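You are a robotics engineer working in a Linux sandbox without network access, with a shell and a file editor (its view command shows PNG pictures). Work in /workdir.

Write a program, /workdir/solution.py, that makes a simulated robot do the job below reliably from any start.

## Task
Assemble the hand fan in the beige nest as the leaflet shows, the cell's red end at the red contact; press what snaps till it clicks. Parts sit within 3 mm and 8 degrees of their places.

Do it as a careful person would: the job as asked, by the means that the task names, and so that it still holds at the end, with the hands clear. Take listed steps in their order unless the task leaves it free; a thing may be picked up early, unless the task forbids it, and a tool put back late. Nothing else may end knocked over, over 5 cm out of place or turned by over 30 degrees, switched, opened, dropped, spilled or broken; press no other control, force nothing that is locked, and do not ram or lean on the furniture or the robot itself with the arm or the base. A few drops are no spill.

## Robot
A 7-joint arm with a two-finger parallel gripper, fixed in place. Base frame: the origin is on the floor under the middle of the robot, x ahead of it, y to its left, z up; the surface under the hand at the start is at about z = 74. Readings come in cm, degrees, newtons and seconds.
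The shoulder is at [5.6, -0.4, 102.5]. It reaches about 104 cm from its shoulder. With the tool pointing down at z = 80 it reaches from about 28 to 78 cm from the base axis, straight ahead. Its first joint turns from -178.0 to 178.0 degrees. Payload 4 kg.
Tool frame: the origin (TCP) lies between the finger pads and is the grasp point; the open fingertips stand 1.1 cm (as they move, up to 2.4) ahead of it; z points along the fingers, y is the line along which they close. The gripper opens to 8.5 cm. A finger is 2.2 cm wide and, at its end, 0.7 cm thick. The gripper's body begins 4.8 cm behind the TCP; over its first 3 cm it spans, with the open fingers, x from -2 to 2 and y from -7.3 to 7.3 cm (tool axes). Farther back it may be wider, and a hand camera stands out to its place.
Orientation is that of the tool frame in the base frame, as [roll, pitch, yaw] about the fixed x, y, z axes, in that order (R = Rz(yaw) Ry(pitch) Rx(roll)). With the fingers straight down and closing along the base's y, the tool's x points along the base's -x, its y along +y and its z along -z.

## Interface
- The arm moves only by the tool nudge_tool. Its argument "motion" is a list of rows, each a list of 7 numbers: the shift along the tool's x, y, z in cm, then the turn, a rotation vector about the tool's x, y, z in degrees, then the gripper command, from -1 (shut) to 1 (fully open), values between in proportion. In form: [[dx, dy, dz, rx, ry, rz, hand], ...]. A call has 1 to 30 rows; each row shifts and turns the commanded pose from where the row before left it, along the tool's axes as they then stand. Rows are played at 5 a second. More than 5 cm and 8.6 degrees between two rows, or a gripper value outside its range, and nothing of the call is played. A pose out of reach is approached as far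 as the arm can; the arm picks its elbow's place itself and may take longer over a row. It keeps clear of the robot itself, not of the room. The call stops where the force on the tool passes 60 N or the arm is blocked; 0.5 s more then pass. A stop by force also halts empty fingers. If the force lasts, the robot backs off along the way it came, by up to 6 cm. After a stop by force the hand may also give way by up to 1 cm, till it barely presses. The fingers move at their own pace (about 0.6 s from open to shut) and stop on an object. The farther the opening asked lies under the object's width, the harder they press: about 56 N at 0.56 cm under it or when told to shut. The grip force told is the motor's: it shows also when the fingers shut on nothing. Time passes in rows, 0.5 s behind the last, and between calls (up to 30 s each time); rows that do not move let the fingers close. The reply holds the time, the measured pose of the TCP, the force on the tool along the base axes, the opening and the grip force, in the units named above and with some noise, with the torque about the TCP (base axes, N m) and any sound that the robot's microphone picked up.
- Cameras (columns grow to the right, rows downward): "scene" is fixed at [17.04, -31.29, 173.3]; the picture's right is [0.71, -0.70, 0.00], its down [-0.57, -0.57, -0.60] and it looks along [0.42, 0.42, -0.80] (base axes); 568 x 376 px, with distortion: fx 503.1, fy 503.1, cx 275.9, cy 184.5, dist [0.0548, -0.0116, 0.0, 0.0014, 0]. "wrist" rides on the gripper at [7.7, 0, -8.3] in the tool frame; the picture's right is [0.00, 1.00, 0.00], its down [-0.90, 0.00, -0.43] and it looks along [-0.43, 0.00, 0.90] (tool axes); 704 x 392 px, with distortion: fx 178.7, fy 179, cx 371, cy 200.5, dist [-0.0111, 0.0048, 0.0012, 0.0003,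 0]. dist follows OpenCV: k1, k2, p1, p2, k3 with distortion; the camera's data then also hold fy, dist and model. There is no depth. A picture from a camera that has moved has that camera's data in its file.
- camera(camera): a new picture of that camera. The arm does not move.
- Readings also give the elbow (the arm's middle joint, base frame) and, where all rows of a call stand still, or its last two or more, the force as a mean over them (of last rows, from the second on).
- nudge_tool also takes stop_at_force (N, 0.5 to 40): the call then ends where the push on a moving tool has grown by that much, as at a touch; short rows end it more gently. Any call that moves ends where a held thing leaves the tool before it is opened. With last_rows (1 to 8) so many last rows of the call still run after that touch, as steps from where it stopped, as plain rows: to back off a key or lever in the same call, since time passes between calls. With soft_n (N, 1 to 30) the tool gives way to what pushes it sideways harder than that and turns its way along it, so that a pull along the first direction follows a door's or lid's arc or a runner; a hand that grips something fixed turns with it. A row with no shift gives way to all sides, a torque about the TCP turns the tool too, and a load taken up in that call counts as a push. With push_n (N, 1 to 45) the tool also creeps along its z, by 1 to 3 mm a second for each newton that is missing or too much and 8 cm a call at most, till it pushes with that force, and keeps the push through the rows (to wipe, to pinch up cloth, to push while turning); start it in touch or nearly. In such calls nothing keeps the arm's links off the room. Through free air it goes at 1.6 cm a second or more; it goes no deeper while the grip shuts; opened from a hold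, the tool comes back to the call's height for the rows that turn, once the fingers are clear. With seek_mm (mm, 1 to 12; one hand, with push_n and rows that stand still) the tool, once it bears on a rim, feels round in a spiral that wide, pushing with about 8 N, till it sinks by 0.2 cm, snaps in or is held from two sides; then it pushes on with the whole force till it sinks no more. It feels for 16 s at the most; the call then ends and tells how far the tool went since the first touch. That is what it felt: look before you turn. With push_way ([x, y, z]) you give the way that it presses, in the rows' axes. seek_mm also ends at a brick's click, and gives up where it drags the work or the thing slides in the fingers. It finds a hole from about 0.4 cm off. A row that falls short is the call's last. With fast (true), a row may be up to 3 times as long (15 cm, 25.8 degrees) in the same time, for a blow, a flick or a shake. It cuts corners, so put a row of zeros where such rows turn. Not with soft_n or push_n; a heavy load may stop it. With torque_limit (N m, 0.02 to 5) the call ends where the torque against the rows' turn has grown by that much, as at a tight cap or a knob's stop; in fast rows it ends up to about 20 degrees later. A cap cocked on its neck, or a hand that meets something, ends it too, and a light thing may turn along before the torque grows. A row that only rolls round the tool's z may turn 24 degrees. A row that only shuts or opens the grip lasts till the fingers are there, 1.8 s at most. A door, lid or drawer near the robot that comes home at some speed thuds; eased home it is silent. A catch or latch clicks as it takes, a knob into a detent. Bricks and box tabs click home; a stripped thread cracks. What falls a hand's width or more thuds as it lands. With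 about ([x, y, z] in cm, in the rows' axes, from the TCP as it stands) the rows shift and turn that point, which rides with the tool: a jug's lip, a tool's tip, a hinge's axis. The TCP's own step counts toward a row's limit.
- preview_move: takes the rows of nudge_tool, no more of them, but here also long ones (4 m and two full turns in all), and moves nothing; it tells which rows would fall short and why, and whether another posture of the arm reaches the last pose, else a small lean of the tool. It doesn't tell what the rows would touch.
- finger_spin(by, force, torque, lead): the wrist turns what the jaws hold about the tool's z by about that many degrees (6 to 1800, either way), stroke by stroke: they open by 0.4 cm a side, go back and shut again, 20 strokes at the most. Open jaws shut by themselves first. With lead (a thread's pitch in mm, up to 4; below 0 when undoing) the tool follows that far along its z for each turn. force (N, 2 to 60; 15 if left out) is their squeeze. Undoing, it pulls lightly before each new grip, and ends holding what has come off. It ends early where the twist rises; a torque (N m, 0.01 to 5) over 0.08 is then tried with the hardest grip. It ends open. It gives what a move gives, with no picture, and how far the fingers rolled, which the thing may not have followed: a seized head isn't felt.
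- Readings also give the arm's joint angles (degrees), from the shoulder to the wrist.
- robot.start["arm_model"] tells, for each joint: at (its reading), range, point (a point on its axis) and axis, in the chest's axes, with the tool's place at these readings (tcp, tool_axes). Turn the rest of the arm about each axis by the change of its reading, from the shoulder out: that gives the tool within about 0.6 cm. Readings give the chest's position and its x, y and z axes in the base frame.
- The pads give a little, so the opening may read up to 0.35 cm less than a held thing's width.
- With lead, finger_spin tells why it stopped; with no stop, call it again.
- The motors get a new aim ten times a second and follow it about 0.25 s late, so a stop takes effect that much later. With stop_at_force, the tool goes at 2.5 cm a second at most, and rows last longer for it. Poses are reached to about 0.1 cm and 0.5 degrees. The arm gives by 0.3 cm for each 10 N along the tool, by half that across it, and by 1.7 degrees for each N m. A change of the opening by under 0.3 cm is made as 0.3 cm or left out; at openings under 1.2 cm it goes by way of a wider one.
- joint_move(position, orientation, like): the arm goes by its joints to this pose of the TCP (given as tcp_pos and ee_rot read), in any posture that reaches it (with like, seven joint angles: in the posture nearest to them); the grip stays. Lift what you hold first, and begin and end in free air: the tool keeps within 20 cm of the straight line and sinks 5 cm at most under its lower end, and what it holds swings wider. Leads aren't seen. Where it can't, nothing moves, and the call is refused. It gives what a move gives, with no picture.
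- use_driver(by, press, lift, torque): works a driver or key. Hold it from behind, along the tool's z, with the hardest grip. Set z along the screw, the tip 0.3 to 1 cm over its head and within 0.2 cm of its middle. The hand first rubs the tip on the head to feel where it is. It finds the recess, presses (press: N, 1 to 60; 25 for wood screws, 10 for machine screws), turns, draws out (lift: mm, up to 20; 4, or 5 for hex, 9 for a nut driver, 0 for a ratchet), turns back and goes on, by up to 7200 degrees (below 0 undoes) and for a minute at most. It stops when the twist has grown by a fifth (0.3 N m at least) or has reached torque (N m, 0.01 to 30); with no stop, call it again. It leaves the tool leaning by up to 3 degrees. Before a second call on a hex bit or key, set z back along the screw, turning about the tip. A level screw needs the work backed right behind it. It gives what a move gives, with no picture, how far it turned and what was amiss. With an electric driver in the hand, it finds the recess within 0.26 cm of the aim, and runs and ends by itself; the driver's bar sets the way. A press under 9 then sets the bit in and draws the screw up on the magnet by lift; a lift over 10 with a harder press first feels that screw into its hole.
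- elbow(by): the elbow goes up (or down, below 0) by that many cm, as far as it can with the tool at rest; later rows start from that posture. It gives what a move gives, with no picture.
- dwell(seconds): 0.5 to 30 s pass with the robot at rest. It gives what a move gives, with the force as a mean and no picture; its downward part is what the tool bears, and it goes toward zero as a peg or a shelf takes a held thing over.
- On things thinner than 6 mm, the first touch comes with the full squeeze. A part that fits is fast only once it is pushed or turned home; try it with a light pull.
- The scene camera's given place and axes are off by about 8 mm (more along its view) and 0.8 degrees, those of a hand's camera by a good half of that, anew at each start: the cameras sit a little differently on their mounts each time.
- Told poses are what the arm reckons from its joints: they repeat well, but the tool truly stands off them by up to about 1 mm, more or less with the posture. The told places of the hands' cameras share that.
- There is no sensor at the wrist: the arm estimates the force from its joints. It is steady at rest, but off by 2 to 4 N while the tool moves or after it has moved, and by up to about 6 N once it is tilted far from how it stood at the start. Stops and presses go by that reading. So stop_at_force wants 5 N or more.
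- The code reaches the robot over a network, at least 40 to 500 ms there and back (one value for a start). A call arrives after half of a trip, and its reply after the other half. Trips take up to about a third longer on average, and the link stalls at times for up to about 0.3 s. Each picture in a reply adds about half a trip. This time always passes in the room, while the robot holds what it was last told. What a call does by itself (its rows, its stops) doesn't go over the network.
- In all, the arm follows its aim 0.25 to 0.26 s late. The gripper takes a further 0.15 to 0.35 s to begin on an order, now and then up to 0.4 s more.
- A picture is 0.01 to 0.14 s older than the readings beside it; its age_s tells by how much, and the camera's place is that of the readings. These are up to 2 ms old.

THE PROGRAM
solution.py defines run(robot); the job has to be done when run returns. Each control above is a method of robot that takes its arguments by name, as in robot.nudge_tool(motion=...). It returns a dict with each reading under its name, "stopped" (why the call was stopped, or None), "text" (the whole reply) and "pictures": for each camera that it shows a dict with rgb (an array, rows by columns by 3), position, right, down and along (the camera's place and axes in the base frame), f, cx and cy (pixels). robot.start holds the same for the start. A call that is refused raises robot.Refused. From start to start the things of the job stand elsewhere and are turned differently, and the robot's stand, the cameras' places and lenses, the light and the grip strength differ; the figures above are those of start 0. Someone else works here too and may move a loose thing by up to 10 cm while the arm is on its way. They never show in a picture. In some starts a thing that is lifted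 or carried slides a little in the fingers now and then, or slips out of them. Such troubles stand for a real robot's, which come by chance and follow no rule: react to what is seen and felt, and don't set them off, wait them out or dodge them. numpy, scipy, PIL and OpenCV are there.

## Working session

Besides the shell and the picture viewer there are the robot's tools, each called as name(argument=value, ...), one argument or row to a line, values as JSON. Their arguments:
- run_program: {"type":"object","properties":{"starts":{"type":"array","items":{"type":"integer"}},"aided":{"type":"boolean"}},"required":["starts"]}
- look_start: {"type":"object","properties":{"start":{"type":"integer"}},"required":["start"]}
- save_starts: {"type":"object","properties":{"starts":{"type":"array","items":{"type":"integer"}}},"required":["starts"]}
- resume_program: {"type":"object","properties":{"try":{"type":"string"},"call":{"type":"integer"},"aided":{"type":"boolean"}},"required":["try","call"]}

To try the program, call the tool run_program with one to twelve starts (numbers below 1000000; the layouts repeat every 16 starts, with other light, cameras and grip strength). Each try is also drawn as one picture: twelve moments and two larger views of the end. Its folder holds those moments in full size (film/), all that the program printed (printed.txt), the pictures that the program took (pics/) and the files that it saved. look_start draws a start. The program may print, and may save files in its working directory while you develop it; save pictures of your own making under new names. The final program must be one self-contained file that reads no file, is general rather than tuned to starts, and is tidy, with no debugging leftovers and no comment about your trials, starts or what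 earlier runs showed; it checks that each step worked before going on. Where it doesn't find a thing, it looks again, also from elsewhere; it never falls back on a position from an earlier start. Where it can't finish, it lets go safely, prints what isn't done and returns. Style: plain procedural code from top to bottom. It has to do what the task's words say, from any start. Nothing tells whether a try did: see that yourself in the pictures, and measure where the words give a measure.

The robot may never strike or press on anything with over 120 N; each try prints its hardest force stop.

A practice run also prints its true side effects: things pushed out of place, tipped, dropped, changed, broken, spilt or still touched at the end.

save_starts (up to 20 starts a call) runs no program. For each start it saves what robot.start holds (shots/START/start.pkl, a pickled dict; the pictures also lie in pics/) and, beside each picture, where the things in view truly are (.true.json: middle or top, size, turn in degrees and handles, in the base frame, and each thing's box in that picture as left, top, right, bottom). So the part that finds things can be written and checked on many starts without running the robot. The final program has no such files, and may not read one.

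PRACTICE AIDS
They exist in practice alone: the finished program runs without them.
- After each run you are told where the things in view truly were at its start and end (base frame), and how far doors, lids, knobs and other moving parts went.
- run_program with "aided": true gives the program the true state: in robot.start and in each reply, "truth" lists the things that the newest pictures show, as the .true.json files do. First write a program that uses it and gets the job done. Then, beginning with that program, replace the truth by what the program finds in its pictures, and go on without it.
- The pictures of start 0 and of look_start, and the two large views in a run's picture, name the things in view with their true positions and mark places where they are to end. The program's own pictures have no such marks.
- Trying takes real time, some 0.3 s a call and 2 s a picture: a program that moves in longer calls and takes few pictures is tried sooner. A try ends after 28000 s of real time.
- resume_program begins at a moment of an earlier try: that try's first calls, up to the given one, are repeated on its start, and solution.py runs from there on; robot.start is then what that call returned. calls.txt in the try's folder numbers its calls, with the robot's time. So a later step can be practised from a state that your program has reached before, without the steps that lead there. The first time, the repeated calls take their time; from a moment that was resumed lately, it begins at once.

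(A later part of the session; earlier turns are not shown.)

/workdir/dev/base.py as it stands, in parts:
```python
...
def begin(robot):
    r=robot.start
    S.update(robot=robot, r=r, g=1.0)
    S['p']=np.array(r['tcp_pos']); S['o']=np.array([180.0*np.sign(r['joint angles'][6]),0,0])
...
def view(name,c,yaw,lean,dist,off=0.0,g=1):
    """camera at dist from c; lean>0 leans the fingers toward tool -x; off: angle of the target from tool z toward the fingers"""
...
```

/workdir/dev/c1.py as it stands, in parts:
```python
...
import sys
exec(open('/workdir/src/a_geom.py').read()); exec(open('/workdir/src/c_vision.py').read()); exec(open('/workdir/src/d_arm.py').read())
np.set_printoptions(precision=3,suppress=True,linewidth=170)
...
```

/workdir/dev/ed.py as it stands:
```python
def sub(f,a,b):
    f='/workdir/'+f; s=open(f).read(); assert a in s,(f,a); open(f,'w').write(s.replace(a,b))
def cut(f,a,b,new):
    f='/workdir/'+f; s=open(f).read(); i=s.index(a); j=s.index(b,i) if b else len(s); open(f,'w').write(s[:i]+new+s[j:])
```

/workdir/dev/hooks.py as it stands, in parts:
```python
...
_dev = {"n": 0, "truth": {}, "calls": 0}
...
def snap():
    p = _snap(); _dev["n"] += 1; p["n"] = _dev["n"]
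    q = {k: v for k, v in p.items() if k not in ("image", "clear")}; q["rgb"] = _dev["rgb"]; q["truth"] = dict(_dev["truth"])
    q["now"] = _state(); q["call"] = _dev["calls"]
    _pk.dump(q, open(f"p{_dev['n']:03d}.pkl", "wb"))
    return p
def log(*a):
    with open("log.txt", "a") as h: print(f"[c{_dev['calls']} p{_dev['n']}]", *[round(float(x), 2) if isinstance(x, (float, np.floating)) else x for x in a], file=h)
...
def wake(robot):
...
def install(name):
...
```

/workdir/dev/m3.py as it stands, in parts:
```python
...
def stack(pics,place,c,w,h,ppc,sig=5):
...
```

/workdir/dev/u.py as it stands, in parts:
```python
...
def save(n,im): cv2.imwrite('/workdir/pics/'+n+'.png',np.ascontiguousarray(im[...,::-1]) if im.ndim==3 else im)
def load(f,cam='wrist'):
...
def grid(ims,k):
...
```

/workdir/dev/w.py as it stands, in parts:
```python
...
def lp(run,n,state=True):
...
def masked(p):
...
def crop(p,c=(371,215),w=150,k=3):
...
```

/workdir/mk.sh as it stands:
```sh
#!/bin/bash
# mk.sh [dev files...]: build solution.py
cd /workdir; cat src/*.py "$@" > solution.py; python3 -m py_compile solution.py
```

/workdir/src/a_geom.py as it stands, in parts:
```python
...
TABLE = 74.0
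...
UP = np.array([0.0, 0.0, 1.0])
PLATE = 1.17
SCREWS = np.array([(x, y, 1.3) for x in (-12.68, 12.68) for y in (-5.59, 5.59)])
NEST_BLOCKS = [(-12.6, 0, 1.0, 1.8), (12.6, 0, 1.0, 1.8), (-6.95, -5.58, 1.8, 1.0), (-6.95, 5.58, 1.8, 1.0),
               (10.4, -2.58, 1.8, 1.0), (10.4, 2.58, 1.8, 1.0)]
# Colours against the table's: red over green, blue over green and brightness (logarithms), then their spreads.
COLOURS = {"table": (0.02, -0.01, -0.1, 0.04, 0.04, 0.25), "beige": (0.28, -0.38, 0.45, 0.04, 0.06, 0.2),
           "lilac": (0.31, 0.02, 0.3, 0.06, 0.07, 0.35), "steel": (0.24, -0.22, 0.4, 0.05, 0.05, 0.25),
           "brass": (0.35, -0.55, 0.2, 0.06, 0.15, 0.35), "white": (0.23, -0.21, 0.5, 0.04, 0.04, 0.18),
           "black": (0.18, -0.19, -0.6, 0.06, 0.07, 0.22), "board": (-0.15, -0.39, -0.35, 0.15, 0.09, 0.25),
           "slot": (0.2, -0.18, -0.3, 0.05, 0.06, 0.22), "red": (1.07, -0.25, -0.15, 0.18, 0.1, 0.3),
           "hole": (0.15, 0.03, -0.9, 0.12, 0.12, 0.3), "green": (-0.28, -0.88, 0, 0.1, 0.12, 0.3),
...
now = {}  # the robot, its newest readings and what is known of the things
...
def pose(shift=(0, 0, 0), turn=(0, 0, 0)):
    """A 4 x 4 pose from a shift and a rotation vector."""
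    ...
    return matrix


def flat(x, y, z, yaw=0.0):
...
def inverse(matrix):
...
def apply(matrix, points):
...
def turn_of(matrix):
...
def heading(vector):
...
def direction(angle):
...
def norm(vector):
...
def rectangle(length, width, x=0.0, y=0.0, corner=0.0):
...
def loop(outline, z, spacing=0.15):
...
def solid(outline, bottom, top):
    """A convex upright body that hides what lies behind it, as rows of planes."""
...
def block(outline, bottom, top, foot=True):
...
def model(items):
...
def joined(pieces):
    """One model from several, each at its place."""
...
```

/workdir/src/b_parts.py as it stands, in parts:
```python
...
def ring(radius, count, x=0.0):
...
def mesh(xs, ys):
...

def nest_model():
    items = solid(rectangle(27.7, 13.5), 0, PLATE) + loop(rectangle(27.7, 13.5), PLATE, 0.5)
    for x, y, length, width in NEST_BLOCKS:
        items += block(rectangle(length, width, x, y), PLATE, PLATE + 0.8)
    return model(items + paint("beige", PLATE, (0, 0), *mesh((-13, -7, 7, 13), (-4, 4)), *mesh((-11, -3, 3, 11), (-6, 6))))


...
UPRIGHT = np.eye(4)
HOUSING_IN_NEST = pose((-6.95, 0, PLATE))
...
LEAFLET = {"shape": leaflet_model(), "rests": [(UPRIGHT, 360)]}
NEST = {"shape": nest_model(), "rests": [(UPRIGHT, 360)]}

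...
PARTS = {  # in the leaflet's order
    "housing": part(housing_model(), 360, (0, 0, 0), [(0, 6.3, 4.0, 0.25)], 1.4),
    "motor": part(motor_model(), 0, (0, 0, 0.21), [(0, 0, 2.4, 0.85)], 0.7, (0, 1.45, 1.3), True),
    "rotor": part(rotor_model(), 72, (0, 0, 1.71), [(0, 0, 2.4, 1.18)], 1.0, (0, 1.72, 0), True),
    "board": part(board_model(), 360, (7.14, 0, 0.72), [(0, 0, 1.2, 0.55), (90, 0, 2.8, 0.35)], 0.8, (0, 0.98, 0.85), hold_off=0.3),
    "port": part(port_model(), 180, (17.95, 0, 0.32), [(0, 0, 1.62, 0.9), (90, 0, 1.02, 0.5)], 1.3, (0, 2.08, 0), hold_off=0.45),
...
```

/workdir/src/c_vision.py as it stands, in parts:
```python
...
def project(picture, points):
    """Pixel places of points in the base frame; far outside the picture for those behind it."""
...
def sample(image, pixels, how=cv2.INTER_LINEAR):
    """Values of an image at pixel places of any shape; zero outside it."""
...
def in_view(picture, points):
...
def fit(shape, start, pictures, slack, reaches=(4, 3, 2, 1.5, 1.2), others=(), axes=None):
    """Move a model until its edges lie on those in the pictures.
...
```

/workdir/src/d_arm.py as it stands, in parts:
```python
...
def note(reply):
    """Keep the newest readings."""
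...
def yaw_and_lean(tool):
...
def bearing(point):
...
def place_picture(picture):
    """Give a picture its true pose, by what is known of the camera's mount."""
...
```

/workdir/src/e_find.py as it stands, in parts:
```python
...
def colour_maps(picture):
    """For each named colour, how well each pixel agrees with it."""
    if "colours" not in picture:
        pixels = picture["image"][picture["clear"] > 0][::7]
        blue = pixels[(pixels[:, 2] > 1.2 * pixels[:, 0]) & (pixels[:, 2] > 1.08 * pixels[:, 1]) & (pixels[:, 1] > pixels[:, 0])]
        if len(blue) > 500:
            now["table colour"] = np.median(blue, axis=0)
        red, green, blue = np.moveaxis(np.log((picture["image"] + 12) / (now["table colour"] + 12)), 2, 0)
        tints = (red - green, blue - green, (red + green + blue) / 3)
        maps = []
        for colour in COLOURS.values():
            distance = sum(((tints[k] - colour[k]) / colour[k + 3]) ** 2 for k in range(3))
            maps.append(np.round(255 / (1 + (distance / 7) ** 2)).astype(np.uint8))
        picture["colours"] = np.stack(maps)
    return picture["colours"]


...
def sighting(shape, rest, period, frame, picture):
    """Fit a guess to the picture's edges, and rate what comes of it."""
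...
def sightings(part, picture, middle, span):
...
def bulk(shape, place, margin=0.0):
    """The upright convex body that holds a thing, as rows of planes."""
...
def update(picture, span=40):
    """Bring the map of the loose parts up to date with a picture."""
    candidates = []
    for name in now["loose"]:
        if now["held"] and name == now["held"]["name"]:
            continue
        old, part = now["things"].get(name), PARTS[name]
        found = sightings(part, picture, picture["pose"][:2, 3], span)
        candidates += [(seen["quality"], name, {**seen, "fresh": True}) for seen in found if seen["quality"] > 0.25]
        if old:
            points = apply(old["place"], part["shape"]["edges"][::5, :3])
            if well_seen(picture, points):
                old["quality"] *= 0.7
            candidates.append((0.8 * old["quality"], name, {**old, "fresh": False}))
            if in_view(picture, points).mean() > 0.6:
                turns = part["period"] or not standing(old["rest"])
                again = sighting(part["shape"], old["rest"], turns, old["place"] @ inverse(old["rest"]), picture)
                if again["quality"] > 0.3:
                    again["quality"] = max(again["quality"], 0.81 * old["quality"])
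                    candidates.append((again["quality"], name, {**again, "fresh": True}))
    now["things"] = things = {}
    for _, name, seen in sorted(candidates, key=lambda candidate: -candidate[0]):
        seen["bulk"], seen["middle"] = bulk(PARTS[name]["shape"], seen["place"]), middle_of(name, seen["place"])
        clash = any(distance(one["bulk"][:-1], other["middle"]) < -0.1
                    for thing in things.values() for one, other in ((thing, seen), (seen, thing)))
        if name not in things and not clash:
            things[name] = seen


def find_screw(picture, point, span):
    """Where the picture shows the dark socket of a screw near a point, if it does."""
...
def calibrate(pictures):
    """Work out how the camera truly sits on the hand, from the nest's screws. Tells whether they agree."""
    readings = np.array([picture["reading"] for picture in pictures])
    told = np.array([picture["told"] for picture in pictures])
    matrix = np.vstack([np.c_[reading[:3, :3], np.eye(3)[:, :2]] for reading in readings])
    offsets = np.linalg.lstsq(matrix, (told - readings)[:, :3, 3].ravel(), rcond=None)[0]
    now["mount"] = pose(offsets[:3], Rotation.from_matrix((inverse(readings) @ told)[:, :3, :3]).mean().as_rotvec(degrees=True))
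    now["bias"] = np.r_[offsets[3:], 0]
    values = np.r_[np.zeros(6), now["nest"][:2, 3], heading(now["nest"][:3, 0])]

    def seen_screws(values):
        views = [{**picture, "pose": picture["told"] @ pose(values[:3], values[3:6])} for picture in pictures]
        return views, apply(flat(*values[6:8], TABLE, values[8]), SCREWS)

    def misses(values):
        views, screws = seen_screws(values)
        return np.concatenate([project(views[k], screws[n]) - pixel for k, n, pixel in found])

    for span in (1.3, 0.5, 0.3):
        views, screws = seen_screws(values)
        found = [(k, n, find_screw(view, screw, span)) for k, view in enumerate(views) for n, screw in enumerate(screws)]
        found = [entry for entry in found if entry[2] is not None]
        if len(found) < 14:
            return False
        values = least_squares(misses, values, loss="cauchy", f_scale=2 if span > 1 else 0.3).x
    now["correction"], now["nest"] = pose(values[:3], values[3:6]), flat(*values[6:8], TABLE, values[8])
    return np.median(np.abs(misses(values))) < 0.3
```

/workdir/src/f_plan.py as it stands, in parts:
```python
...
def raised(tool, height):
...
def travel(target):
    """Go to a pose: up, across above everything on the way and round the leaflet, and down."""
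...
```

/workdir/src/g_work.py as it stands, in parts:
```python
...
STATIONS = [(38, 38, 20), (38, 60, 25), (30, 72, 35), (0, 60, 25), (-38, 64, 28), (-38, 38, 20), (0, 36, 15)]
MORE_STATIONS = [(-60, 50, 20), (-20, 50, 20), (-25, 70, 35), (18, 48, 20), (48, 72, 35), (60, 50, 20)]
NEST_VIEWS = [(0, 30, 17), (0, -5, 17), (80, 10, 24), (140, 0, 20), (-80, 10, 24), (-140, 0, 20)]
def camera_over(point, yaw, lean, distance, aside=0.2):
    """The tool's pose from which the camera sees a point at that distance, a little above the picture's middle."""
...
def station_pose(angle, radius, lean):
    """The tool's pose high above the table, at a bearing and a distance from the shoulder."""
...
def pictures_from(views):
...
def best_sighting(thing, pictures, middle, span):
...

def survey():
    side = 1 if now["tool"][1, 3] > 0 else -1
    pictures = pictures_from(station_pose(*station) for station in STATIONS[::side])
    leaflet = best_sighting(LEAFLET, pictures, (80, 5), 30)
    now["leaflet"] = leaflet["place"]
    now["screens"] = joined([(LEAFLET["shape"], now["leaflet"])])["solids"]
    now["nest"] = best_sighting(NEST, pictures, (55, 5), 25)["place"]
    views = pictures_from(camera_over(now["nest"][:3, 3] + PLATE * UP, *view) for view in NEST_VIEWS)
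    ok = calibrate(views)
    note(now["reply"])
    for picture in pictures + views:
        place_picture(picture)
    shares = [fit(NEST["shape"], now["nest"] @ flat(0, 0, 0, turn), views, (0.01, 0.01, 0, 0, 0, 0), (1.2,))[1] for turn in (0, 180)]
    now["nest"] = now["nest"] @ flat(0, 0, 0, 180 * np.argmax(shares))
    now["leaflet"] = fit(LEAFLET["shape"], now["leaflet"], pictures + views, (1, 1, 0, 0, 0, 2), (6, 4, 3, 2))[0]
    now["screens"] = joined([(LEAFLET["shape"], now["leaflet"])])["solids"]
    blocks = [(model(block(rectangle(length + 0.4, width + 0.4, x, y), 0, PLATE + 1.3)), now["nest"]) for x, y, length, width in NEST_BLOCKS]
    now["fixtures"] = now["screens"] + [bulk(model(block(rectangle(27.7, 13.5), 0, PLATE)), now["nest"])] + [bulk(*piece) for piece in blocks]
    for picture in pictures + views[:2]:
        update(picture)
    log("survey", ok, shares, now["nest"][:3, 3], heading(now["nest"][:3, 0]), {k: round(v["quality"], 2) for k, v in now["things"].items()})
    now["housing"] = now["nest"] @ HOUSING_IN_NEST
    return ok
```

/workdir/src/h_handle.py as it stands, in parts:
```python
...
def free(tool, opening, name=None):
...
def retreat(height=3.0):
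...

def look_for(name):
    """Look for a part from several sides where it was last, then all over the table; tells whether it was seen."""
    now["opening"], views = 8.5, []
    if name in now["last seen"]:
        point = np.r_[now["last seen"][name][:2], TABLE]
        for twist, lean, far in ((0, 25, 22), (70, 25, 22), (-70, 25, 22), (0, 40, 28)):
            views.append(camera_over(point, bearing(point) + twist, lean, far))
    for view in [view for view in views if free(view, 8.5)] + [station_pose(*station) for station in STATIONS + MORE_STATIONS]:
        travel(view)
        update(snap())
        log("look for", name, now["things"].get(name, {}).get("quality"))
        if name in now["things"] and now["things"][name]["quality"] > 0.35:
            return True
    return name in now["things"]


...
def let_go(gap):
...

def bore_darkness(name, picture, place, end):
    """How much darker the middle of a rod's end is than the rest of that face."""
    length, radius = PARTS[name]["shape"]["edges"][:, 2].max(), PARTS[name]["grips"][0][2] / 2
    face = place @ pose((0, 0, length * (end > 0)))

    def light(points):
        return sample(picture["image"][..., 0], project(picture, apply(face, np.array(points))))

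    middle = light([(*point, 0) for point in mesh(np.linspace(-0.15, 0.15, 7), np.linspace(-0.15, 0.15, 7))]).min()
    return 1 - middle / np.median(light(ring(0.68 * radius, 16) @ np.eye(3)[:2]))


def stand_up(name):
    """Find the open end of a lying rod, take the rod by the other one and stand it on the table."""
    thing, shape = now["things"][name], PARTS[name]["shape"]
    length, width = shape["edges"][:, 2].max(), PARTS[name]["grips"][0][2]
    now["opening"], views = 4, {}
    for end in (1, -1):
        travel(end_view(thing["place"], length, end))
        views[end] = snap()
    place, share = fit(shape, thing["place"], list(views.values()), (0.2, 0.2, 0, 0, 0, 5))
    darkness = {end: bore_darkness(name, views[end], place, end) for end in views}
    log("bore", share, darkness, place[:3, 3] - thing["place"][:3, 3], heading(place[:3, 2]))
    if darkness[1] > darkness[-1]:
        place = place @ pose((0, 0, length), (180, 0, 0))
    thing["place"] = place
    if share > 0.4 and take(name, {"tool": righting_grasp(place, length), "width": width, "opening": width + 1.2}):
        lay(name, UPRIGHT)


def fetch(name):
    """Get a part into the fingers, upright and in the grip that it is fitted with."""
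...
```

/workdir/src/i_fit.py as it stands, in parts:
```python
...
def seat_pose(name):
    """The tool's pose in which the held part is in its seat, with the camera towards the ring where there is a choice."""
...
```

```bash
cd /workdir && python3 - <<'EOF'
exec(open('dev/ed.py').read())
cut('src/e_find.py','        red, green, blue = np.moveaxis','        picture["colours"] = np.stack(maps)','''        logs = np.log((picture["image"] + 12) / (now["table colour"] + 12))
        burnt = (picture["image"] > 247) & (picture["image"].min(axis=2, keepdims=True) < 247)
        maps = []
        for colour in COLOURS.values():
            tint = np.array([colour[0], 0, colour[1]], np.float32)
            unclipped = np.where(burnt, tint + (logs - tint).max(axis=2, keepdims=True), logs)
            red, green, blue = np.moveaxis(unclipped, 2, 0)
            tints = (red - green, blue - green, (red + green + blue) / 3)
            distance = sum(((tints[k] - colour[k]) / colour[k + 3]) ** 2 for k in range(3))
            maps.append(np.round(255 / (1 + (distance / 7) ** 2)).astype(np.uint8))
''')
cut('src/e_find.py','    values = np.r_[np.zeros(6), now["nest"]','    now["correction"], now["nest"] = pose','''    views = [{**picture, "pose": picture["told"]} for picture in pictures]
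    places = [fit(NEST_PLATE, now["nest"], [view], (2, 2, 1, 0, 0, 5), (18, 12, 8, 5, 3, 2))[0] for view in views]
    middle = np.median([(*place[:2, 3], heading((inverse(now["nest"]) @ place)[:3, 0])) for place in places], axis=0)
    now["nest"] = flat(*middle[:2], TABLE, heading(now["nest"][:3, 0]) + middle[2])
    values = np.r_[np.zeros(6), now["nest"][:2, 3], heading(now["nest"][:3, 0])]

    def misses(values):
        screws, correction = apply(flat(*values[6:8], TABLE, values[8]), SCREWS), pose(values[:3], values[3:6])
        return np.concatenate([project({**views[k], "pose": views[k]["told"] @ correction}, screws[n]) - pixel for k, n, pixel in found])

    for span in (0.7, 0.5, 0.3):
        found = [(k, n, find_screw(view, screw, span)) for k, view in enumerate(views) for n, screw in enumerate(apply(places[k], SCREWS))]
        found = [entry for entry in found if entry[2] is not None]
        if len(found) < 14:
            return False
        values = least_squares(misses, values, loss="cauchy", f_scale=2 if span > 0.6 else 0.3).x
        views = [{**view, "pose": view["told"] @ pose(values[:3], values[3:6])} for view in views]
        places = [flat(*values[6:8], TABLE, values[8])] * len(views)
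''')
sub('src/b_parts.py','''    items = solid(rectangle(27.7, 13.5), 0, PLATE) + loop(rectangle(27.7, 13.5), PLATE, 0.5)
    for x, y''','''    items = plate_items()
    for x, y''')
sub('src/b_parts.py','def nest_model():','''def plate_items():
    return solid(rectangle(27.7, 13.5), 0, PLATE) + loop(rectangle(27.7, 13.5), PLATE, 0.5)


def nest_model():''')
sub('src/b_parts.py','NEST = {"shape"','NEST_PLATE = model(plate_items())\nNEST = {"shape"')
cut('src/g_work.py','def survey():',None,'''def find_nest(pictures):
    """Find the nest and calibrate the camera on it; gives the pictures taken for that, or None."""
    seen = best_sighting(NEST, pictures, (55, 5), 30)
    if seen["quality"] < 0.05:
        return None
    now["nest"] = seen["place"]
    for _ in range(2):
        views = pictures_from(camera_over(now["nest"][:3, 3] + PLATE * UP, *view) for view in NEST_VIEWS)
        if calibrate(views):
            note(now["reply"])
            return views
    return None


def survey():
    """Find the leaflet, the nest and the parts; tells whether the work can begin."""
    pictures, views = [], None
    for stations in (STATIONS[::1 if now["tool"][1, 3] > 0 else -1], MORE_STATIONS):
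        pictures += pictures_from(station_pose(*station) for station in stations)
        leaflet = best_sighting(LEAFLET, pictures, (80, 5), 30)
        log("leaflet", leaflet["quality"])
        if leaflet["quality"] > 0.03:
            now["leaflet"] = leaflet["place"]
            now["screens"] = joined([(LEAFLET["shape"], now["leaflet"])])["solids"]
            views = find_nest(pictures)
        if views:
            break
    else:
        return False
    for picture in pictures + views:
        place_picture(picture)
    shares = [fit(NEST["shape"], now["nest"] @ flat(0, 0, 0, turn), views, (0.01, 0.01, 0, 0, 0, 0), (1.2,))[1] for turn in (0, 180)]
    now["nest"] = now["nest"] @ flat(0, 0, 0, 180 * np.argmax(shares))
    now["housing"] = now["nest"] @ HOUSING_IN_NEST
    now["leaflet"] = fit(LEAFLET["shape"], now["leaflet"], pictures + views, (1, 1, 0, 0, 0, 2), (6, 4, 3, 2))[0]
    now["screens"] = joined([(LEAFLET["shape"], now["leaflet"])])["solids"]
    blocks = [model(block(rectangle(length + 0.4, width + 0.4, x, y), 0, PLATE + 1.3)) for x, y, length, width in NEST_BLOCKS]
    now["fixtures"] = now["screens"] + [bulk(body, now["nest"]) for body in [NEST_PLATE] + blocks]
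    for picture in pictures + views[:2]:
        update(picture)
    log("survey", True, shares, now["nest"][:3, 3], heading(now["nest"][:3, 0]), {k: round(v["quality"], 2) for k, v in now["things"].items()})
    return True
''')
EOF
cat > dev/t.py <<'EOF'
exec(open('/workdir/dev/w.py').read())
cal=pickle.load(open('/workdir/dev/cals.pkl','rb'))
def test(run,s,gain,n0,n1):
    P=[lp(run,n) for n in range(1,n1+1)]
    now['correction']=np.eye(4); now['screens']=[]
    for p in P: p['image']=np.minimum(p['image']*gain,255); place_picture(p)
    L=best_sighting(LEAFLET,P[:n0],(80,5),30); now['screens']=joined([(LEAFLET["shape"], L['place'])])["solids"]
    N=best_sighting(NEST,P[:n0],(55,5),30); now['nest']=N['place']; ok=calibrate(P[n0:])
    print(run,gain,'L',round(L['quality'],2),'N',round(N['quality'],2),(N['place'][:2,3]-cal[s][6:8]).round(1),ok,(now['correction'][:3,3]-cal[s][:3]).round(2),(now['nest'][:2,3]-cal[s][6:8]).round(2))
for g in (1,1.2,0.5): test('017_start20',20,g,7,13)
for s in (16,17,19,21,22): test(f'017_start{s}',s,1,7,13)
for s in range(23,32): test(f'01[01]_start{s}',s,1.5,6,12)
EOF
time python3 dev/t.py
```

```text
017_start20 1 L 0.63 N 0.31 [0.8 0. ] True [-0.    0.03  0.01] [ 0.   -0.01]
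017_start20 1.2 L 0.49 N 0.11 [6.6 8.3] False [-0.44  0.16 -1.21] [6.84 7.16]
017_start20 0.5 L 0.44 N 0.08 [0.5 1. ] True [-0.    0.03  0.01] [ 0.   -0.01]
017_start16 1 L 0.73 N 0.7 [0.4 0.1] True [-0.    0.03 -0.01] [ 0.01 -0.  ]
017_start17 1 L 0.66 N 0.28 [0.6 0.2] True [-0.06 -0.   -0.01] [-0.01 -0.  ]
017_start19 1 L 0.71 N 0.75 [-0.  -0.2] True [ 0.02 -0.03 -0.  ] [0.   0.01]
017_start21 1 L 0.96 N 0.55 [ 0.3 -0.3] True [ 0.01 -0.02 -0.  ] [-0.01 -0.01]
017_start22 1 L 0.7 N 0.47 [-0.1  0.2] True [-0.01  0.01 -0.01] [0.01 0.  ]
01[01]_start23 1.5 L 0.52 N 0.05 [ 0.1 13.6] False [-0.17 -0.25 -0.61] [ 0.12 13.37]
01[01]_start24 1.5 L 0.6 N 0.28 [0.1 0.6] True [-0.01 -0.01 -0.01] [ 0. -0.]
01[01]_start25 1.5 L 0.63 N 0.25 [0.8 0. ] True [-0.   -0.01 -0.01] [0. 0.]
01[01]_start26 1.5 L 0.49 N 0.09 [-6.5  7.4] False [-0.15 -0.29 -0.49] [-6.77  7.67]
01[01]_start27 1.5 L 0.79 N 0.32 [0.3 0.6] True [ 0.03 -0.01 -0.01] [ 0. -0.]
01[01]_start28 1.5 L 0.65 N 0.4 [0.4 0.3] True [-0.01 -0.   -0.01] [-0. -0.]
01[01]_start29 1.5 L 0.87 N 0.39 [0.7 0.4] True [ 0.02 -0.01 -0.  ] [ 0. -0.]
01[01]_start30 1.5 L 0.74 N 0.45 [-0.  -0.3] True [ 0.   -0.01 -0.01] [ 0. -0.]
01[01]_start31 1.5 L 0.55 N 0.03 [-6.6  6.4] False [-0.22  0.21 -0.7 ] [-8.01  3.49]
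real	1m45.211s
user	1m43.509s
sys	0m1.054s
```

```bash
cd /workdir && python3 - <<'EOF'
exec(open('dev/ed.py').read())
sub('src/a_geom.py','"beige": (0.28, -0.38, 0.45, 0.04, 0.06, 0.2)','"beige": (0.27, -0.33, 0.4, 0.06, 0.12, 0.25)')
EOF
time python3 dev/t.py
```

```text
017_start20 1 L 0.63 N 0.31 [0.8 0. ] True [-0.    0.03  0.01] [ 0.   -0.01]
017_start20 1.2 L 0.49 N 0.24 [1.4 1.1] True [0.   0.03 0.01] [ 0.   -0.01]
017_start20 0.5 L 0.44 N 0.26 [1.3 0.9] True [-0.    0.03  0.01] [ 0.   -0.01]
017_start16 1 L 0.73 N 0.71 [0.4 0. ] True [-0.    0.03 -0.01] [ 0.01 -0.  ]
017_start17 1 L 0.66 N 0.3 [ 1.  -0.5] True [-0.06 -0.   -0.01] [-0.01 -0.  ]
017_start19 1 L 0.71 N 0.66 [ 0.2 -0.2] True [ 0.02 -0.03 -0.  ] [0.   0.01]
017_start21 1 L 0.96 N 0.55 [ 0.3 -0.3] True [ 0.01 -0.02 -0.  ] [-0.01 -0.01]
017_start22 1 L 0.7 N 0.47 [-0.1  0.2] True [-0.01  0.01 -0.01] [0.01 0.  ]
01[01]_start23 1.5 L 0.52 N 0.3 [ 1.2 -0. ] True [-0.   -0.   -0.01] [ 0. -0.]
01[01]_start24 1.5 L 0.6 N 0.3 [0.5 0.5] True [-0.01 -0.01 -0.01] [ 0. -0.]
01[01]_start25 1.5 L 0.63 N 0.6 [ 0.1 -0.1] True [-0.   -0.01 -0.01] [0. 0.]
01[01]_start26 1.5 L 0.49 N 0.25 [0.6 1. ] True [ 0.05  0.   -0.  ] [ 0. -0.]
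01[01]_start27 1.5 L 0.79 N 0.71 [0.2 0.3] True [ 0.03 -0.01 -0.01] [ 0. -0.]
01[01]_start28 1.5 L 0.65 N 0.4 [0.4 0.3] True [-0.01 -0.   -0.01] [-0. -0.]
01[01]_start29 1.5 L 0.87 N 0.38 [-0.4  0.9] True [ 0.02 -0.01 -0.  ] [ 0. -0.]
01[01]_start30 1.5 L 0.74 N 0.57 [-0.4 -0.6] True [ 0.   -0.01 -0.01] [ 0. -0.]
01[01]_start31 1.5 L 0.55 N 0.34 [0.1 0.1] True [-0.01 -0.   -0.01] [0. 0.]
real	1m58.004s
user	1m56.961s
sys	0m0.874s
```

```bash
cd /workdir && cat > dev/bore.py <<'EOF'
exec(open('/workdir/dev/w.py').read())
import re
TN={'key':'power key','knob':'speed knob'}
ims=[]
for d in sorted(glob.glob('runs/01[4-9]_*')+glob.glob('runs/02*_*'))[-int(sys.argv[1]):]:
    part=None
    for l in open(d+'/log.txt'):
        if '=====' in l: part=l.split('===== ')[1].strip()
        m=re.match(r'\[c\d+ p(\d+)\] bore',l)
        if not m or part not in TN: continue
        n=int(m[1]); V={1:lp(d[5:],n-1),-1:lp(d[5:],n)}; shape=PARTS[part]['shape']
        place,share=fit(shape,now['things'][part]['place'],list(V.values()),(0.2,0.2,0,0,0,5))
        t=V[1]['truth'][TN[part]]; top=1 if direction(t['yaw']-90)@place[:3,2]>0 else -1
        top2=1 if direction(t['yaw'])@place[:3,2]>0 else -1
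        D={e:round(float(bore_darkness(part,V[e],place,e)),2) for e in V}
        print(d[5:],part,n,'open/closed',D[-top],D[top],'dot',round(direction(t['yaw']-90)@place[:3,2],1))
        L=shape['edges'][:,2].max()
        for e in (-top,top):
            g=np.linspace(-.9,.9,90); pts=np.dstack(np.meshgrid(g,g,L*(e>0))).reshape(90,90,3)
            ims.append(np.clip(sample(V[e]['image'],project(V[e],apply(place,pts)),cv2.INTER_CUBIC),0,255).astype(np.uint8))
save('t',grid(ims,12))
EOF
python3 dev/bore.py 30
```

```text
014_start22 knob 114 open/closed 0.13 0.58 dot 1.0
016_start16 key 64 open/closed 0.14 0.32 dot 1.0
016_start16 knob 76 open/closed 0.73 0.15 dot 1.0
016_start18 key 63 open/closed 0.4 0.07 dot -1.0
016_start18 key 71 open/closed 0.39 0.15 dot -1.0
016_start18 knob 83 open/closed 0.55 0.18 dot -1.0
017_start16 key 66 open/closed 0.18 0.2 dot -1.0
017_start17 key 71 open/closed 0.4 0.06 dot -1.0
017_start17 knob 83 open/closed 0.63 0.05 dot 1.0
017_start17 knob 94 open/closed 0.4 0.12 dot 1.0
017_start19 key 55 open/closed 0.08 0.37 dot -1.0
017_start19 knob 67 open/closed 0.05 0.59 dot -1.0
017_start21 key 61 open/closed 0.47 0.05 dot -0.0
017_start21 knob 73 open/closed 0.14 0.52 dot -1.0
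```

View /workdir/pics/t.png

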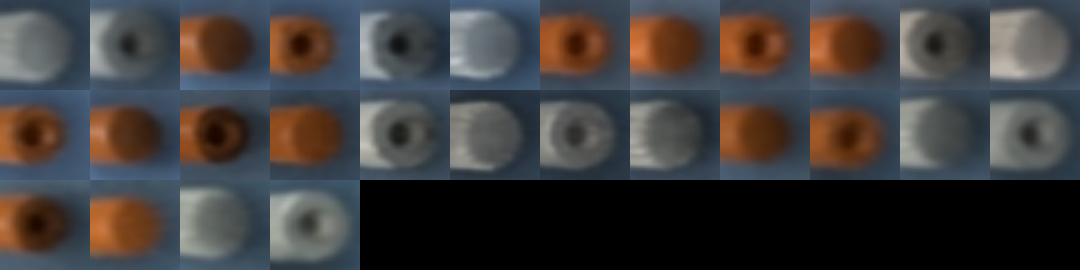

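```bash
cd /workdir && python3 - <<'EOF'
exec(open('dev/ed.py').read())
cut('src/h_handle.py','def bore_darkness','def stand_up','''def bore_darkness(name, picture, place, end):
    """How much darker than all around it the darkest pit in a rod's end is."""
    face = place @ pose((0, 0, PARTS[name]["shape"]["edges"][:, 2].max() * (end > 0)))
    steps = np.linspace(-0.3, 0.3, 13)
    points = np.array(mesh(steps, steps))[:, None] + np.vstack([(0, 0), ring(0.33, 12)])
    light = sample(picture["image"][..., 0], project(picture, apply(face, points @ np.eye(3)[:2])), cv2.INTER_CUBIC) + 5
    return np.max(1 - light[:, 0] / np.percentile(light[:, 1:], 15, axis=1))


''')
EOF
python3 dev/bore.py 30 | cut -d' ' -f1-6 | paste - -
cat > dev/t.py <<'EOF'
exec(open('/workdir/dev/w.py').read())
ims=[]
for n in (80,90):
    p=lp('017_start21',n); t=now['things']['grille']; sh=PARTS['grille']['shape']
    print(in_view(p,apply(t['place'],sh['edges'][:,:3])).mean(), sighting(sh,UPRIGHT,0,t['place'],p)['quality'],[s['quality'] for s in sightings(PARTS['grille'],p,p['pose'][:2,3],20)], p['pose'][:3,3], yaw_and_lean(p['tool']))
    ims.append(masked(p))
save('t',grid(ims,2))
EOF
python3 dev/t.py
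```

```text
014_start22 knob 114 open/closed -0.08 0.51	016_start16 key 64 open/closed -0.05 0.55
016_start16 knob 76 open/closed 0.64 -0.08	016_start18 key 63 open/closed 0.41 -0.14
016_start18 key 71 open/closed 0.4 -0.09	016_start18 knob 83 open/closed 0.54 -0.06
017_start16 key 66 open/closed 0.43 0.02	017_start17 key 71 open/closed 0.48 -0.06
017_start17 knob 83 open/closed 0.55 0.0	017_start17 knob 94 open/closed 0.39 -0.05
017_start19 key 55 open/closed -0.13 0.33	017_start19 knob 67 open/closed -0.11 0.5
017_start21 key 61 open/closed 0.46 -0.08	017_start21 knob 73 open/closed -0.1 0.45
0.6 0.5880123604997556 [np.float64(0.5880123604997556), np.float64(0.09338018008323778), np.float64(0.09359942199101864)] [81.24  48.555 95.345] (np.float64(32.902770848516376), array([30.653, 20.229]))
0.6083333333333333 0.5883398692810459 [np.float64(0.5883398692810459), np.float64(0.07533757583178992), np.float64(0.07663313168404617)] [81.212 48.625 95.446] (np.float64(33.05097952410537), array([30.583, 20.236]))
```

View /workdir/pics/t.png

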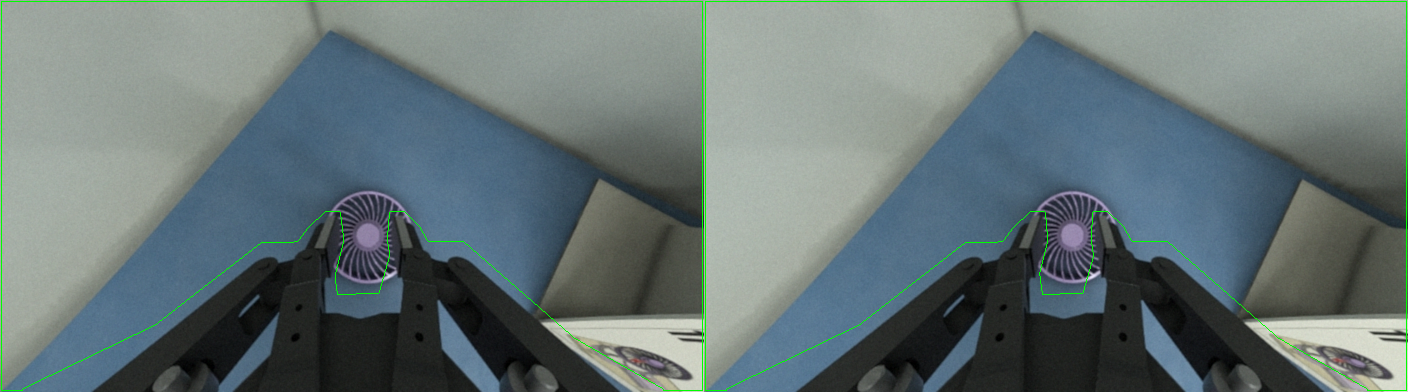

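```bash
cd /workdir && python3 - <<'EOF'
exec(open('dev/ed.py').read())
sub('src/e_find.py','if in_view(picture, points).mean() > 0.6:','if in_view(picture, points).mean() > 0.4:')
sub('src/h_handle.py','def look_for(name):','''def views_round(point, far):
    """Pictures of a place from three sides."""
    now["opening"], pictures = 8.5, []
    for twist, lean in ((0, 35), (100, -5), (-100, -5)):
        for share, more in ((1, 0), (0.5, 0), (0.5, 15), (0.3, 30), (0.2, 45)):
            view = camera_over(point, bearing(point) + share * twist, max(lean, 0) + min(lean, 0) * share + more, far, 0.1)
            if free(view, 8.5):
                travel(view)
                pictures.append(snap())
                break
    return pictures


def look_for(name):''')
EOF
cat > dev/drop.py <<'EOF'

# ---- dev: let parts go on purpose
import random as _rnd
_play = play
_dev["armed"] = None
def play(way, rest=1, **options):
    if _dev["armed"] is not None and now["held"] and len(way) > 5 and not options and norm(way[-1][:2, 3] - now["nest"][:2, 3]) < 13 and norm(way[0][:2, 3] - way[-1][:2, 3]) > 6:
        d = norm(np.array([w[:2, 3] for w in way]) - way[-1][:2, 3]); k = int(np.argmin(np.abs(d - _dev["armed"])))
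        k = max(2, k - 2); name = now["held"]["name"]; _dev["armed"] = None
        g = now["opening"] / 4.25 - 1; steps = [inverse(a) @ b for a, b in zip(way, way[1:])][:k + 4]
        rows = [[*map(float, s[:3, 3]), *map(float, turn_of(s)), float(g + 0.4 * (i >= k))] for i, s in enumerate(steps)]
        now["held"] = None; now["opening"] += 1.7
        for i in range(0, len(rows), 30): note(now["robot"].nudge_tool(motion=rows[i:i + 30]))
        now["last seen"][name] = now["tool"][:3, 3] + 2 * now["tool"][:3, 2]
        log("DROPPED", name); return {**now["reply"], "stopped": "dropped"}
    return _play(way, rest, **options)
EOF
cat > dev/e5.py <<'EOF'

def run(robot):
    wake(robot); survey()
    seed = int(abs(robot.start["tcp_pos"][0]) * 100); _rnd.seed(seed)
    keep = _rnd.choice([1, 1, 3, 3])
    for k, name in enumerate(PARTS):
        if k < keep: install(name); continue
        if not fetch(name): continue
        _dev["armed"] = _rnd.uniform(0, 16)
        travel(raised(seat_pose(name), PARTS[name]["drop"] + 0.6))
        if now["held"]: now["last seen"][name] = now["tool"][:3, 3]; let_go(1.5)
        retreat()
        point = np.r_[now["last seen"][name][:2], TABLE + 1]
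        views_round(point, 24)
        t = _dev["truth"][TN[name]]
        views_round(np.array(t["centre"]), 17)
        t = _dev["truth"][TN[name]]
        log("FALLEN", name, apply(inverse(now["housing"]), t["centre"]).round(1), "foot", round(t["foot_top_z"][0] - 74, 1), "tilt", t["tilt"], "from", (t["centre"] - point)[:2].round(0))
        now["loose"].remove(name)
EOF
./mk.sh dev/hooks.py dev/drop.py dev/e5.py
```

```text
(no output)
```

run_program(
  starts=[20,23,24],
  aided=true,
)

```text
start 20: the program ran to its end; ended at 741 s after 372 calls; force stops 0; side effects: none; picture: runs/018_start20/film.png
truly, at the start (base frame, cm): fan housing middle [40.6, 25.6, 75.5], turned 6.0 degrees; circuit board middle [51.6, -34.1, 74.9], turned -124.0 degrees; red contact middle [63.3, 2.1, 74.9], turned -29.0 degrees; black contact middle [65.8, -6.6, 74.9], turned 48.0 degrees; battery cell middle [74.4, -34.0, 74.9], turned -143.0 degrees; charging port middle [58.3, -11.4, 75.0], turned 159.0 degrees; fan motor middle [66.0, 39.6, 75.2], turned 60.0 degrees; small rotor middle [66.2, 30.1, 74.8], turned 97.0 degrees; front grille middle [77.1, 52.1, 75.0], turned -19.0 degrees; centre cap middle [66.5, 12.0, 74.6], turned -82.0 degrees; long cover middle [53.6, -17.9, 74.8], turned 0.0 degrees; speed knob middle [43.0, -8.5, 74.7], turned 93.0 degrees; power key middle [45.1, -32.5, 74.6], turned 133.0 degrees
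truly, at the end (base frame, cm):

start 23: the program ran to its end; ended at 817 s after 413 calls; force stops 0; side effects: none; picture: runs/018_start23/film.png
truly, at the start (base frame, cm): fan housing middle [39.7, 8.2, 75.5], turned -140.0 degrees; circuit board middle [76.6, -49.1, 74.9], turned -116.0 degrees; red contact middle [64.5, -11.1, 74.9], turned -99.0 degrees; black contact middle [71.2, -34.6, 74.9], turned 89.0 degrees; battery cell middle [67.1, -22.2, 74.9], turned 43.0 degrees; charging port middle [48.3, -32.0, 75.0], turned 138.0 degrees; fan motor middle [70.2, 2.1, 75.2], turned -103.0 degrees; small rotor middle [67.6, 15.8, 74.8], turned -117.0 degrees; front grille middle [59.3, 31.2, 75.0], turned -104.0 degrees; centre cap middle [70.1, -4.6, 74.6], turned 108.0 degrees; long cover middle [64.3, -35.9, 74.8], turned -107.0 degrees; speed knob middle [39.3, -11.2, 74.7], turned -130.0 degrees; power key middle [40.6, -23.1, 74.6], turned 99.0 degrees
truly, at the end (base frame, cm): fan housing middle [53.8, -9.1, 76.7], turned -90.0 degrees; circuit board middle [55.7, -29.3, 74.7], turned 82.0 degrees; red contact middle [62.9, -12.4, 74.3], turned -66.0 degrees; black contact middle [59.1, -24.8, 74.3], turned 106.0 degrees; battery cell middle [64.9, -22.1, 74.9], turned 49.0 degrees; charging port middle [46.0, -29.7, 74.5], turned 59.0 degrees; fan motor middle [53.8, -2.1, 76.6], turned -15.0 degrees; small rotor middle [53.9, -2.1, 77.8], turned -40.0 degrees; front grille middle [55.3, 7.1, 76.9], turned -59.0 degrees; centre cap middle [68.1, -2.8, 74.6], turned 83.0 degrees; long cover middle [55.6, -19.6, 76.7], turned -106.0 degrees; speed knob middle [54.2, -9.0, 76.2], turned 27.0 degrees; power key middle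 [46.1, -21.6, 74.8], turned -23.0 degrees; leaflet middle [86.7, -9.0, 87.3], turned -90.0 degrees

start 24: the program ran to its end; ended at 837 s after 405 calls; force stops 0; side effects: none; picture: runs/018_start24/film.png
truly, at the start (base frame, cm): fan housing middle [61.2, 39.6, 75.5], turned 97.0 degrees; circuit board middle [40.6, -7.0, 74.9], turned 176.0 degrees; red contact middle [75.5, -1.1, 74.9], turned -176.0 degrees; black contact middle [77.0, -5.9, 74.9], turned -80.0 degrees; battery cell middle [71.5, -24.9, 74.9], turned 103.0 degrees; charging port middle [70.4, -16.0, 75.0], turned -53.0 degrees; fan motor middle [48.4, 0.1, 75.2], turned -71.0 degrees; small rotor middle [87.2, 33.5, 74.8], turned 42.0 degrees; front grille middle [76.1, 51.0, 75.0], turned 162.0 degrees; centre cap middle [53.9, -7.9, 74.6], turned 72.0 degrees; long cover middle [50.9, -23.9, 74.8], turned -142.0 degrees; speed knob middle [66.1, -21.7, 74.7], turned -143.0 degrees; power key middle [81.7, -28.6, 74.6], turned 109.0 degrees
truly, at the end (base frame, cm): fan housing middle [63.8, 5.8, 76.7], turned -90.0 degrees; circuit board middle [50.0, -1.5, 74.9], turned -149.0 degrees; red contact middle [76.1, -3.3, 74.3], turned -149.0 degrees; black contact middle [66.7, -10.5, 74.3], turned -8.0 degrees; battery cell middle [62.7, -15.6, 74.9], turned -162.0 degrees; charging port middle [70.6, -15.1, 74.5], turned 52.0 degrees; small rotor middle [63.7, 12.8, 77.8], turned 110.0 degrees; front grille middle [63.3, 19.3, 77.3], turned -160.0 degrees; centre cap middle [52.3, 1.8, 74.6], turned 76.0 degrees; long cover middle [61.6, -3.1, 76.7], turned -92.0 degrees; speed knob middle [63.8, 4.9, 76.5], turned 167.0 degrees; power key middle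 [62.1, -2.3, 78.6], turned 146.0 degrees; leaflet middle [95.9, -1.6, 87.3], turned -94.0 degrees
```

```bash
cd /workdir; grep -h "FALLEN\|!! st" runs/018_*/log.txt | cut -c1-110; cat > dev/fallen.py <<'EOF'
exec(open('/workdir/dev/w.py').read())
import re
TN = {"housing": "fan housing", "board": "circuit board", "cell": "battery cell", "port": "charging port", "motor": "fan motor", "rotor": "small rotor", "grille": "front grille", "cap": "centre cap", "cover": "long cover", "knob": "speed knob", "key": "power key", "red contact": "red contact", "black contact": "black contact"}
def cases(pat='018_*'):
    for d in sorted(glob.glob('/workdir/runs/'+pat)):
        for l in open(d+'/log.txt'):
            m=re.match(r'\[c\d+ p(\d+)\] FALLEN ([a-z ]+) \[',l)
            if m: yield d.split('/')[-1],int(m[1]),m[2]
EOF
cat > dev/t.py <<'EOF'
exec(open('/workdir/dev/fallen.py').read())
ims=[]
for run,n,name in cases():
    if name in('port','black contact','red contact','motor') or (name=='board' and '23' in run):
        for k in (n-2,n-1,n):
            p=lp(run,k); c=project(p,np.array(p['truth'][TN[name]]['centre'])).astype(int); ims.append(crop(p,c=tuple(c),w=24,k=4)[:,16:-16])
save('t',grid(ims,9))
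EOF
python3 dev/t.py
```

```text
[c121 p34] FALLEN board [24.6 -0.6 -0.3] foot 0.0 tilt 0 from [ -0. -13.]
[c139 p41] FALLEN port [23.6  4.5 -0.2] foot 0.0 tilt 0 from [ 2. -1.]
[c158 p48] FALLEN black contact [13.8  9.1 -0.9] foot 0.0 tilt 90 from [9. 3.]
[c177 p55] FALLEN red contact [ 6.9  9.6 -0.2] foot 0.0 tilt 0 from [3. 4.]
[c205 p64] FALLEN cell [15.1 -8.2  0.5] foot -0.4 tilt 127 from [-8. -2.]
[c221 p70] FALLEN cover [26.2 -0.9 -0.2] foot 0.0 tilt 5 from [-1. -4.]
[c271 p86] FALLEN key [ 47.3 -12.6  -0.4] foot 0.0 tilt 0 from [-10. -31.]
[c318 p101] FALLEN knob [ 21.1 -10.9  -0.5] foot 0.0 tilt 90 from [-6. -9.]
[c349 p111] FALLEN grille [-39.3  23.5  -0.2] foot 0.0 tilt 0 from [23. 39.]
[c372 p119] FALLEN cap [ 0.8 12.7 -0.6] foot 0.0 tilt 0 from [ 5. -0.]
[c156 p41] FALLEN board [27.2  1.  -0.5] foot -1.0 tilt 130 from [  1. -20.]
[c176 p48] FALLEN port [27.6 -7.9 -0.7] foot 0.0 tilt 90 from [-5. -3.]
[c217 p61] FALLEN black contact [21.8  9.  -0.2] foot 0.0 tilt 0 from [6. 3.]
[c237 p68] FALLEN red contact [10.4  9.1 -0.9] foot 0.0 tilt 90 from [ 2. -1.]
[c258 p76] FALLEN cell [20.1 11.  -0.3] foot -0.2 tilt 14 from [ 1. -1.]
[c276 p83] FALLEN cover [17.5  1.7  1.5] foot 1.0 tilt 15 from [ 2. -5.]
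[c324 p97] FALLEN key [19.5 -7.8 -0.4] foot 0.0 tilt 180 from [-2. -7.]
[c372 p111] FALLEN knob [6.9 0.4 1. ] foot 1.2 tilt 90 from [ 0. -1.]
[c391 p117] FALLEN grille [-9.2  1.6  1.7] foot -0.8 tilt 24 from [2. 9.]
[c413 p125] FALLEN cap [ 0.8 14.3 -0.6] foot 0.0 tilt 180 from [7. 1.]
[c127 p36] FALLEN board [ 14.3 -13.8  -0.3] foot 0.0 tilt 0 from [-5. -2.]
[c147 p44] FALLEN port [27.8  6.8 -0.7] foot 0.0 tilt 90 from [ 2. -2.]
[c183 p55] FALLEN black contact [23.2  2.9 -0.9] foot 0.0 tilt 90 from [ 2. -3.]
[c204 p63] FALLEN red contact [15.9 12.3 -0.9] foot 0.0 tilt 90 from [ 4. -3.]
[c235 p74] FALLEN cell [28.3 -1.1 -0.3] foot -0.3 tilt 30 from [-0. -4.]
[c256 p82] FALLEN cover [15.8 -2.2  1.5] foot 1.1 tilt 14 from [-2. -3.]
[c306 p98] FALLEN key [15.  -1.7  3.4] foot 3.6 tilt 14 from [-2. -7.]
[c356 p114] FALLEN knob [ 7.8 -0.1  1.3] foot 1.5 tilt 0 from [-0. -1.]
[c387 p125] FALLEN grille [-6.6 -0.6  2.1] foot -0.6 tilt 28 from [-1.  7.]
[c405 p132] FALLEN cap [ 10.9 -11.5  -0.6] foot 0.0 tilt 180 from [-8. -4.]
```

View /workdir/pics/t.png

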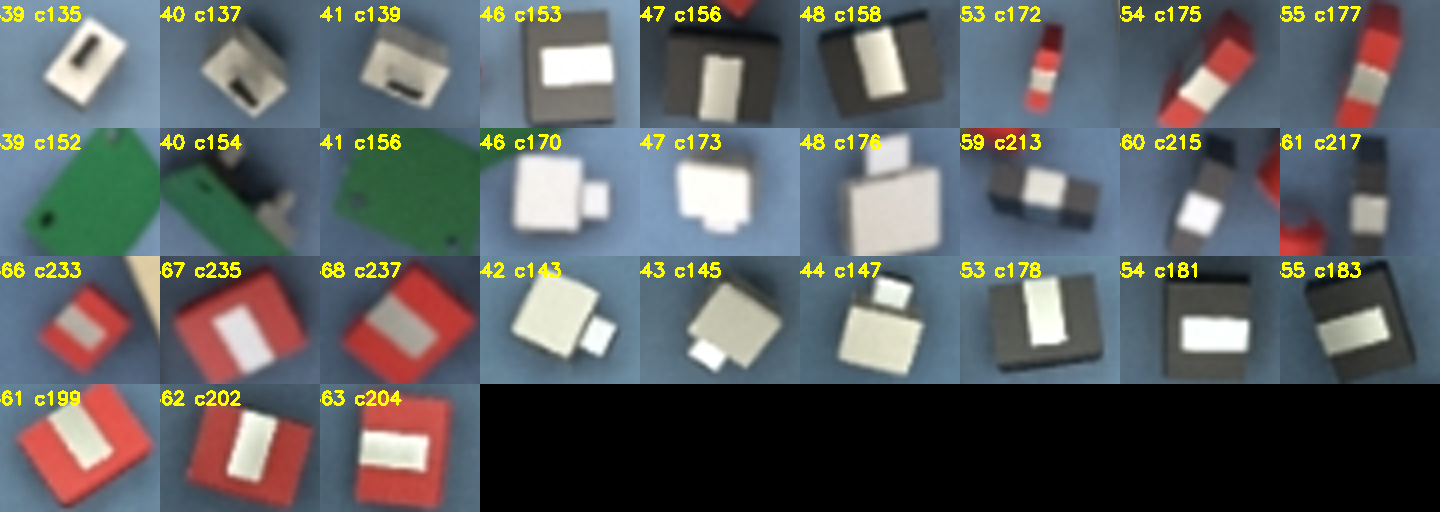

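```bash
cd /workdir
cat > dev/t.py <<'EOF'
exec(open('/workdir/dev/fallen.py').read())
ims=[]
for run,n,name in cases():
    if '20' not in run and name in('cap','key','knob','cover','grille'):
        for k in (n-2,n):
            p=lp(run,k); c=project(p,np.array(p['truth'][TN[name]]['centre'])).astype(int); big=name in('cover','grille'); ims.append(crop(p,c=tuple(c),w=96 if big else 32,k=1.25 if big else 3.75)[:150,20:-20])
save('t',grid(ims,7))
EOF
python3 dev/t.py
```

```text
(no output)
```

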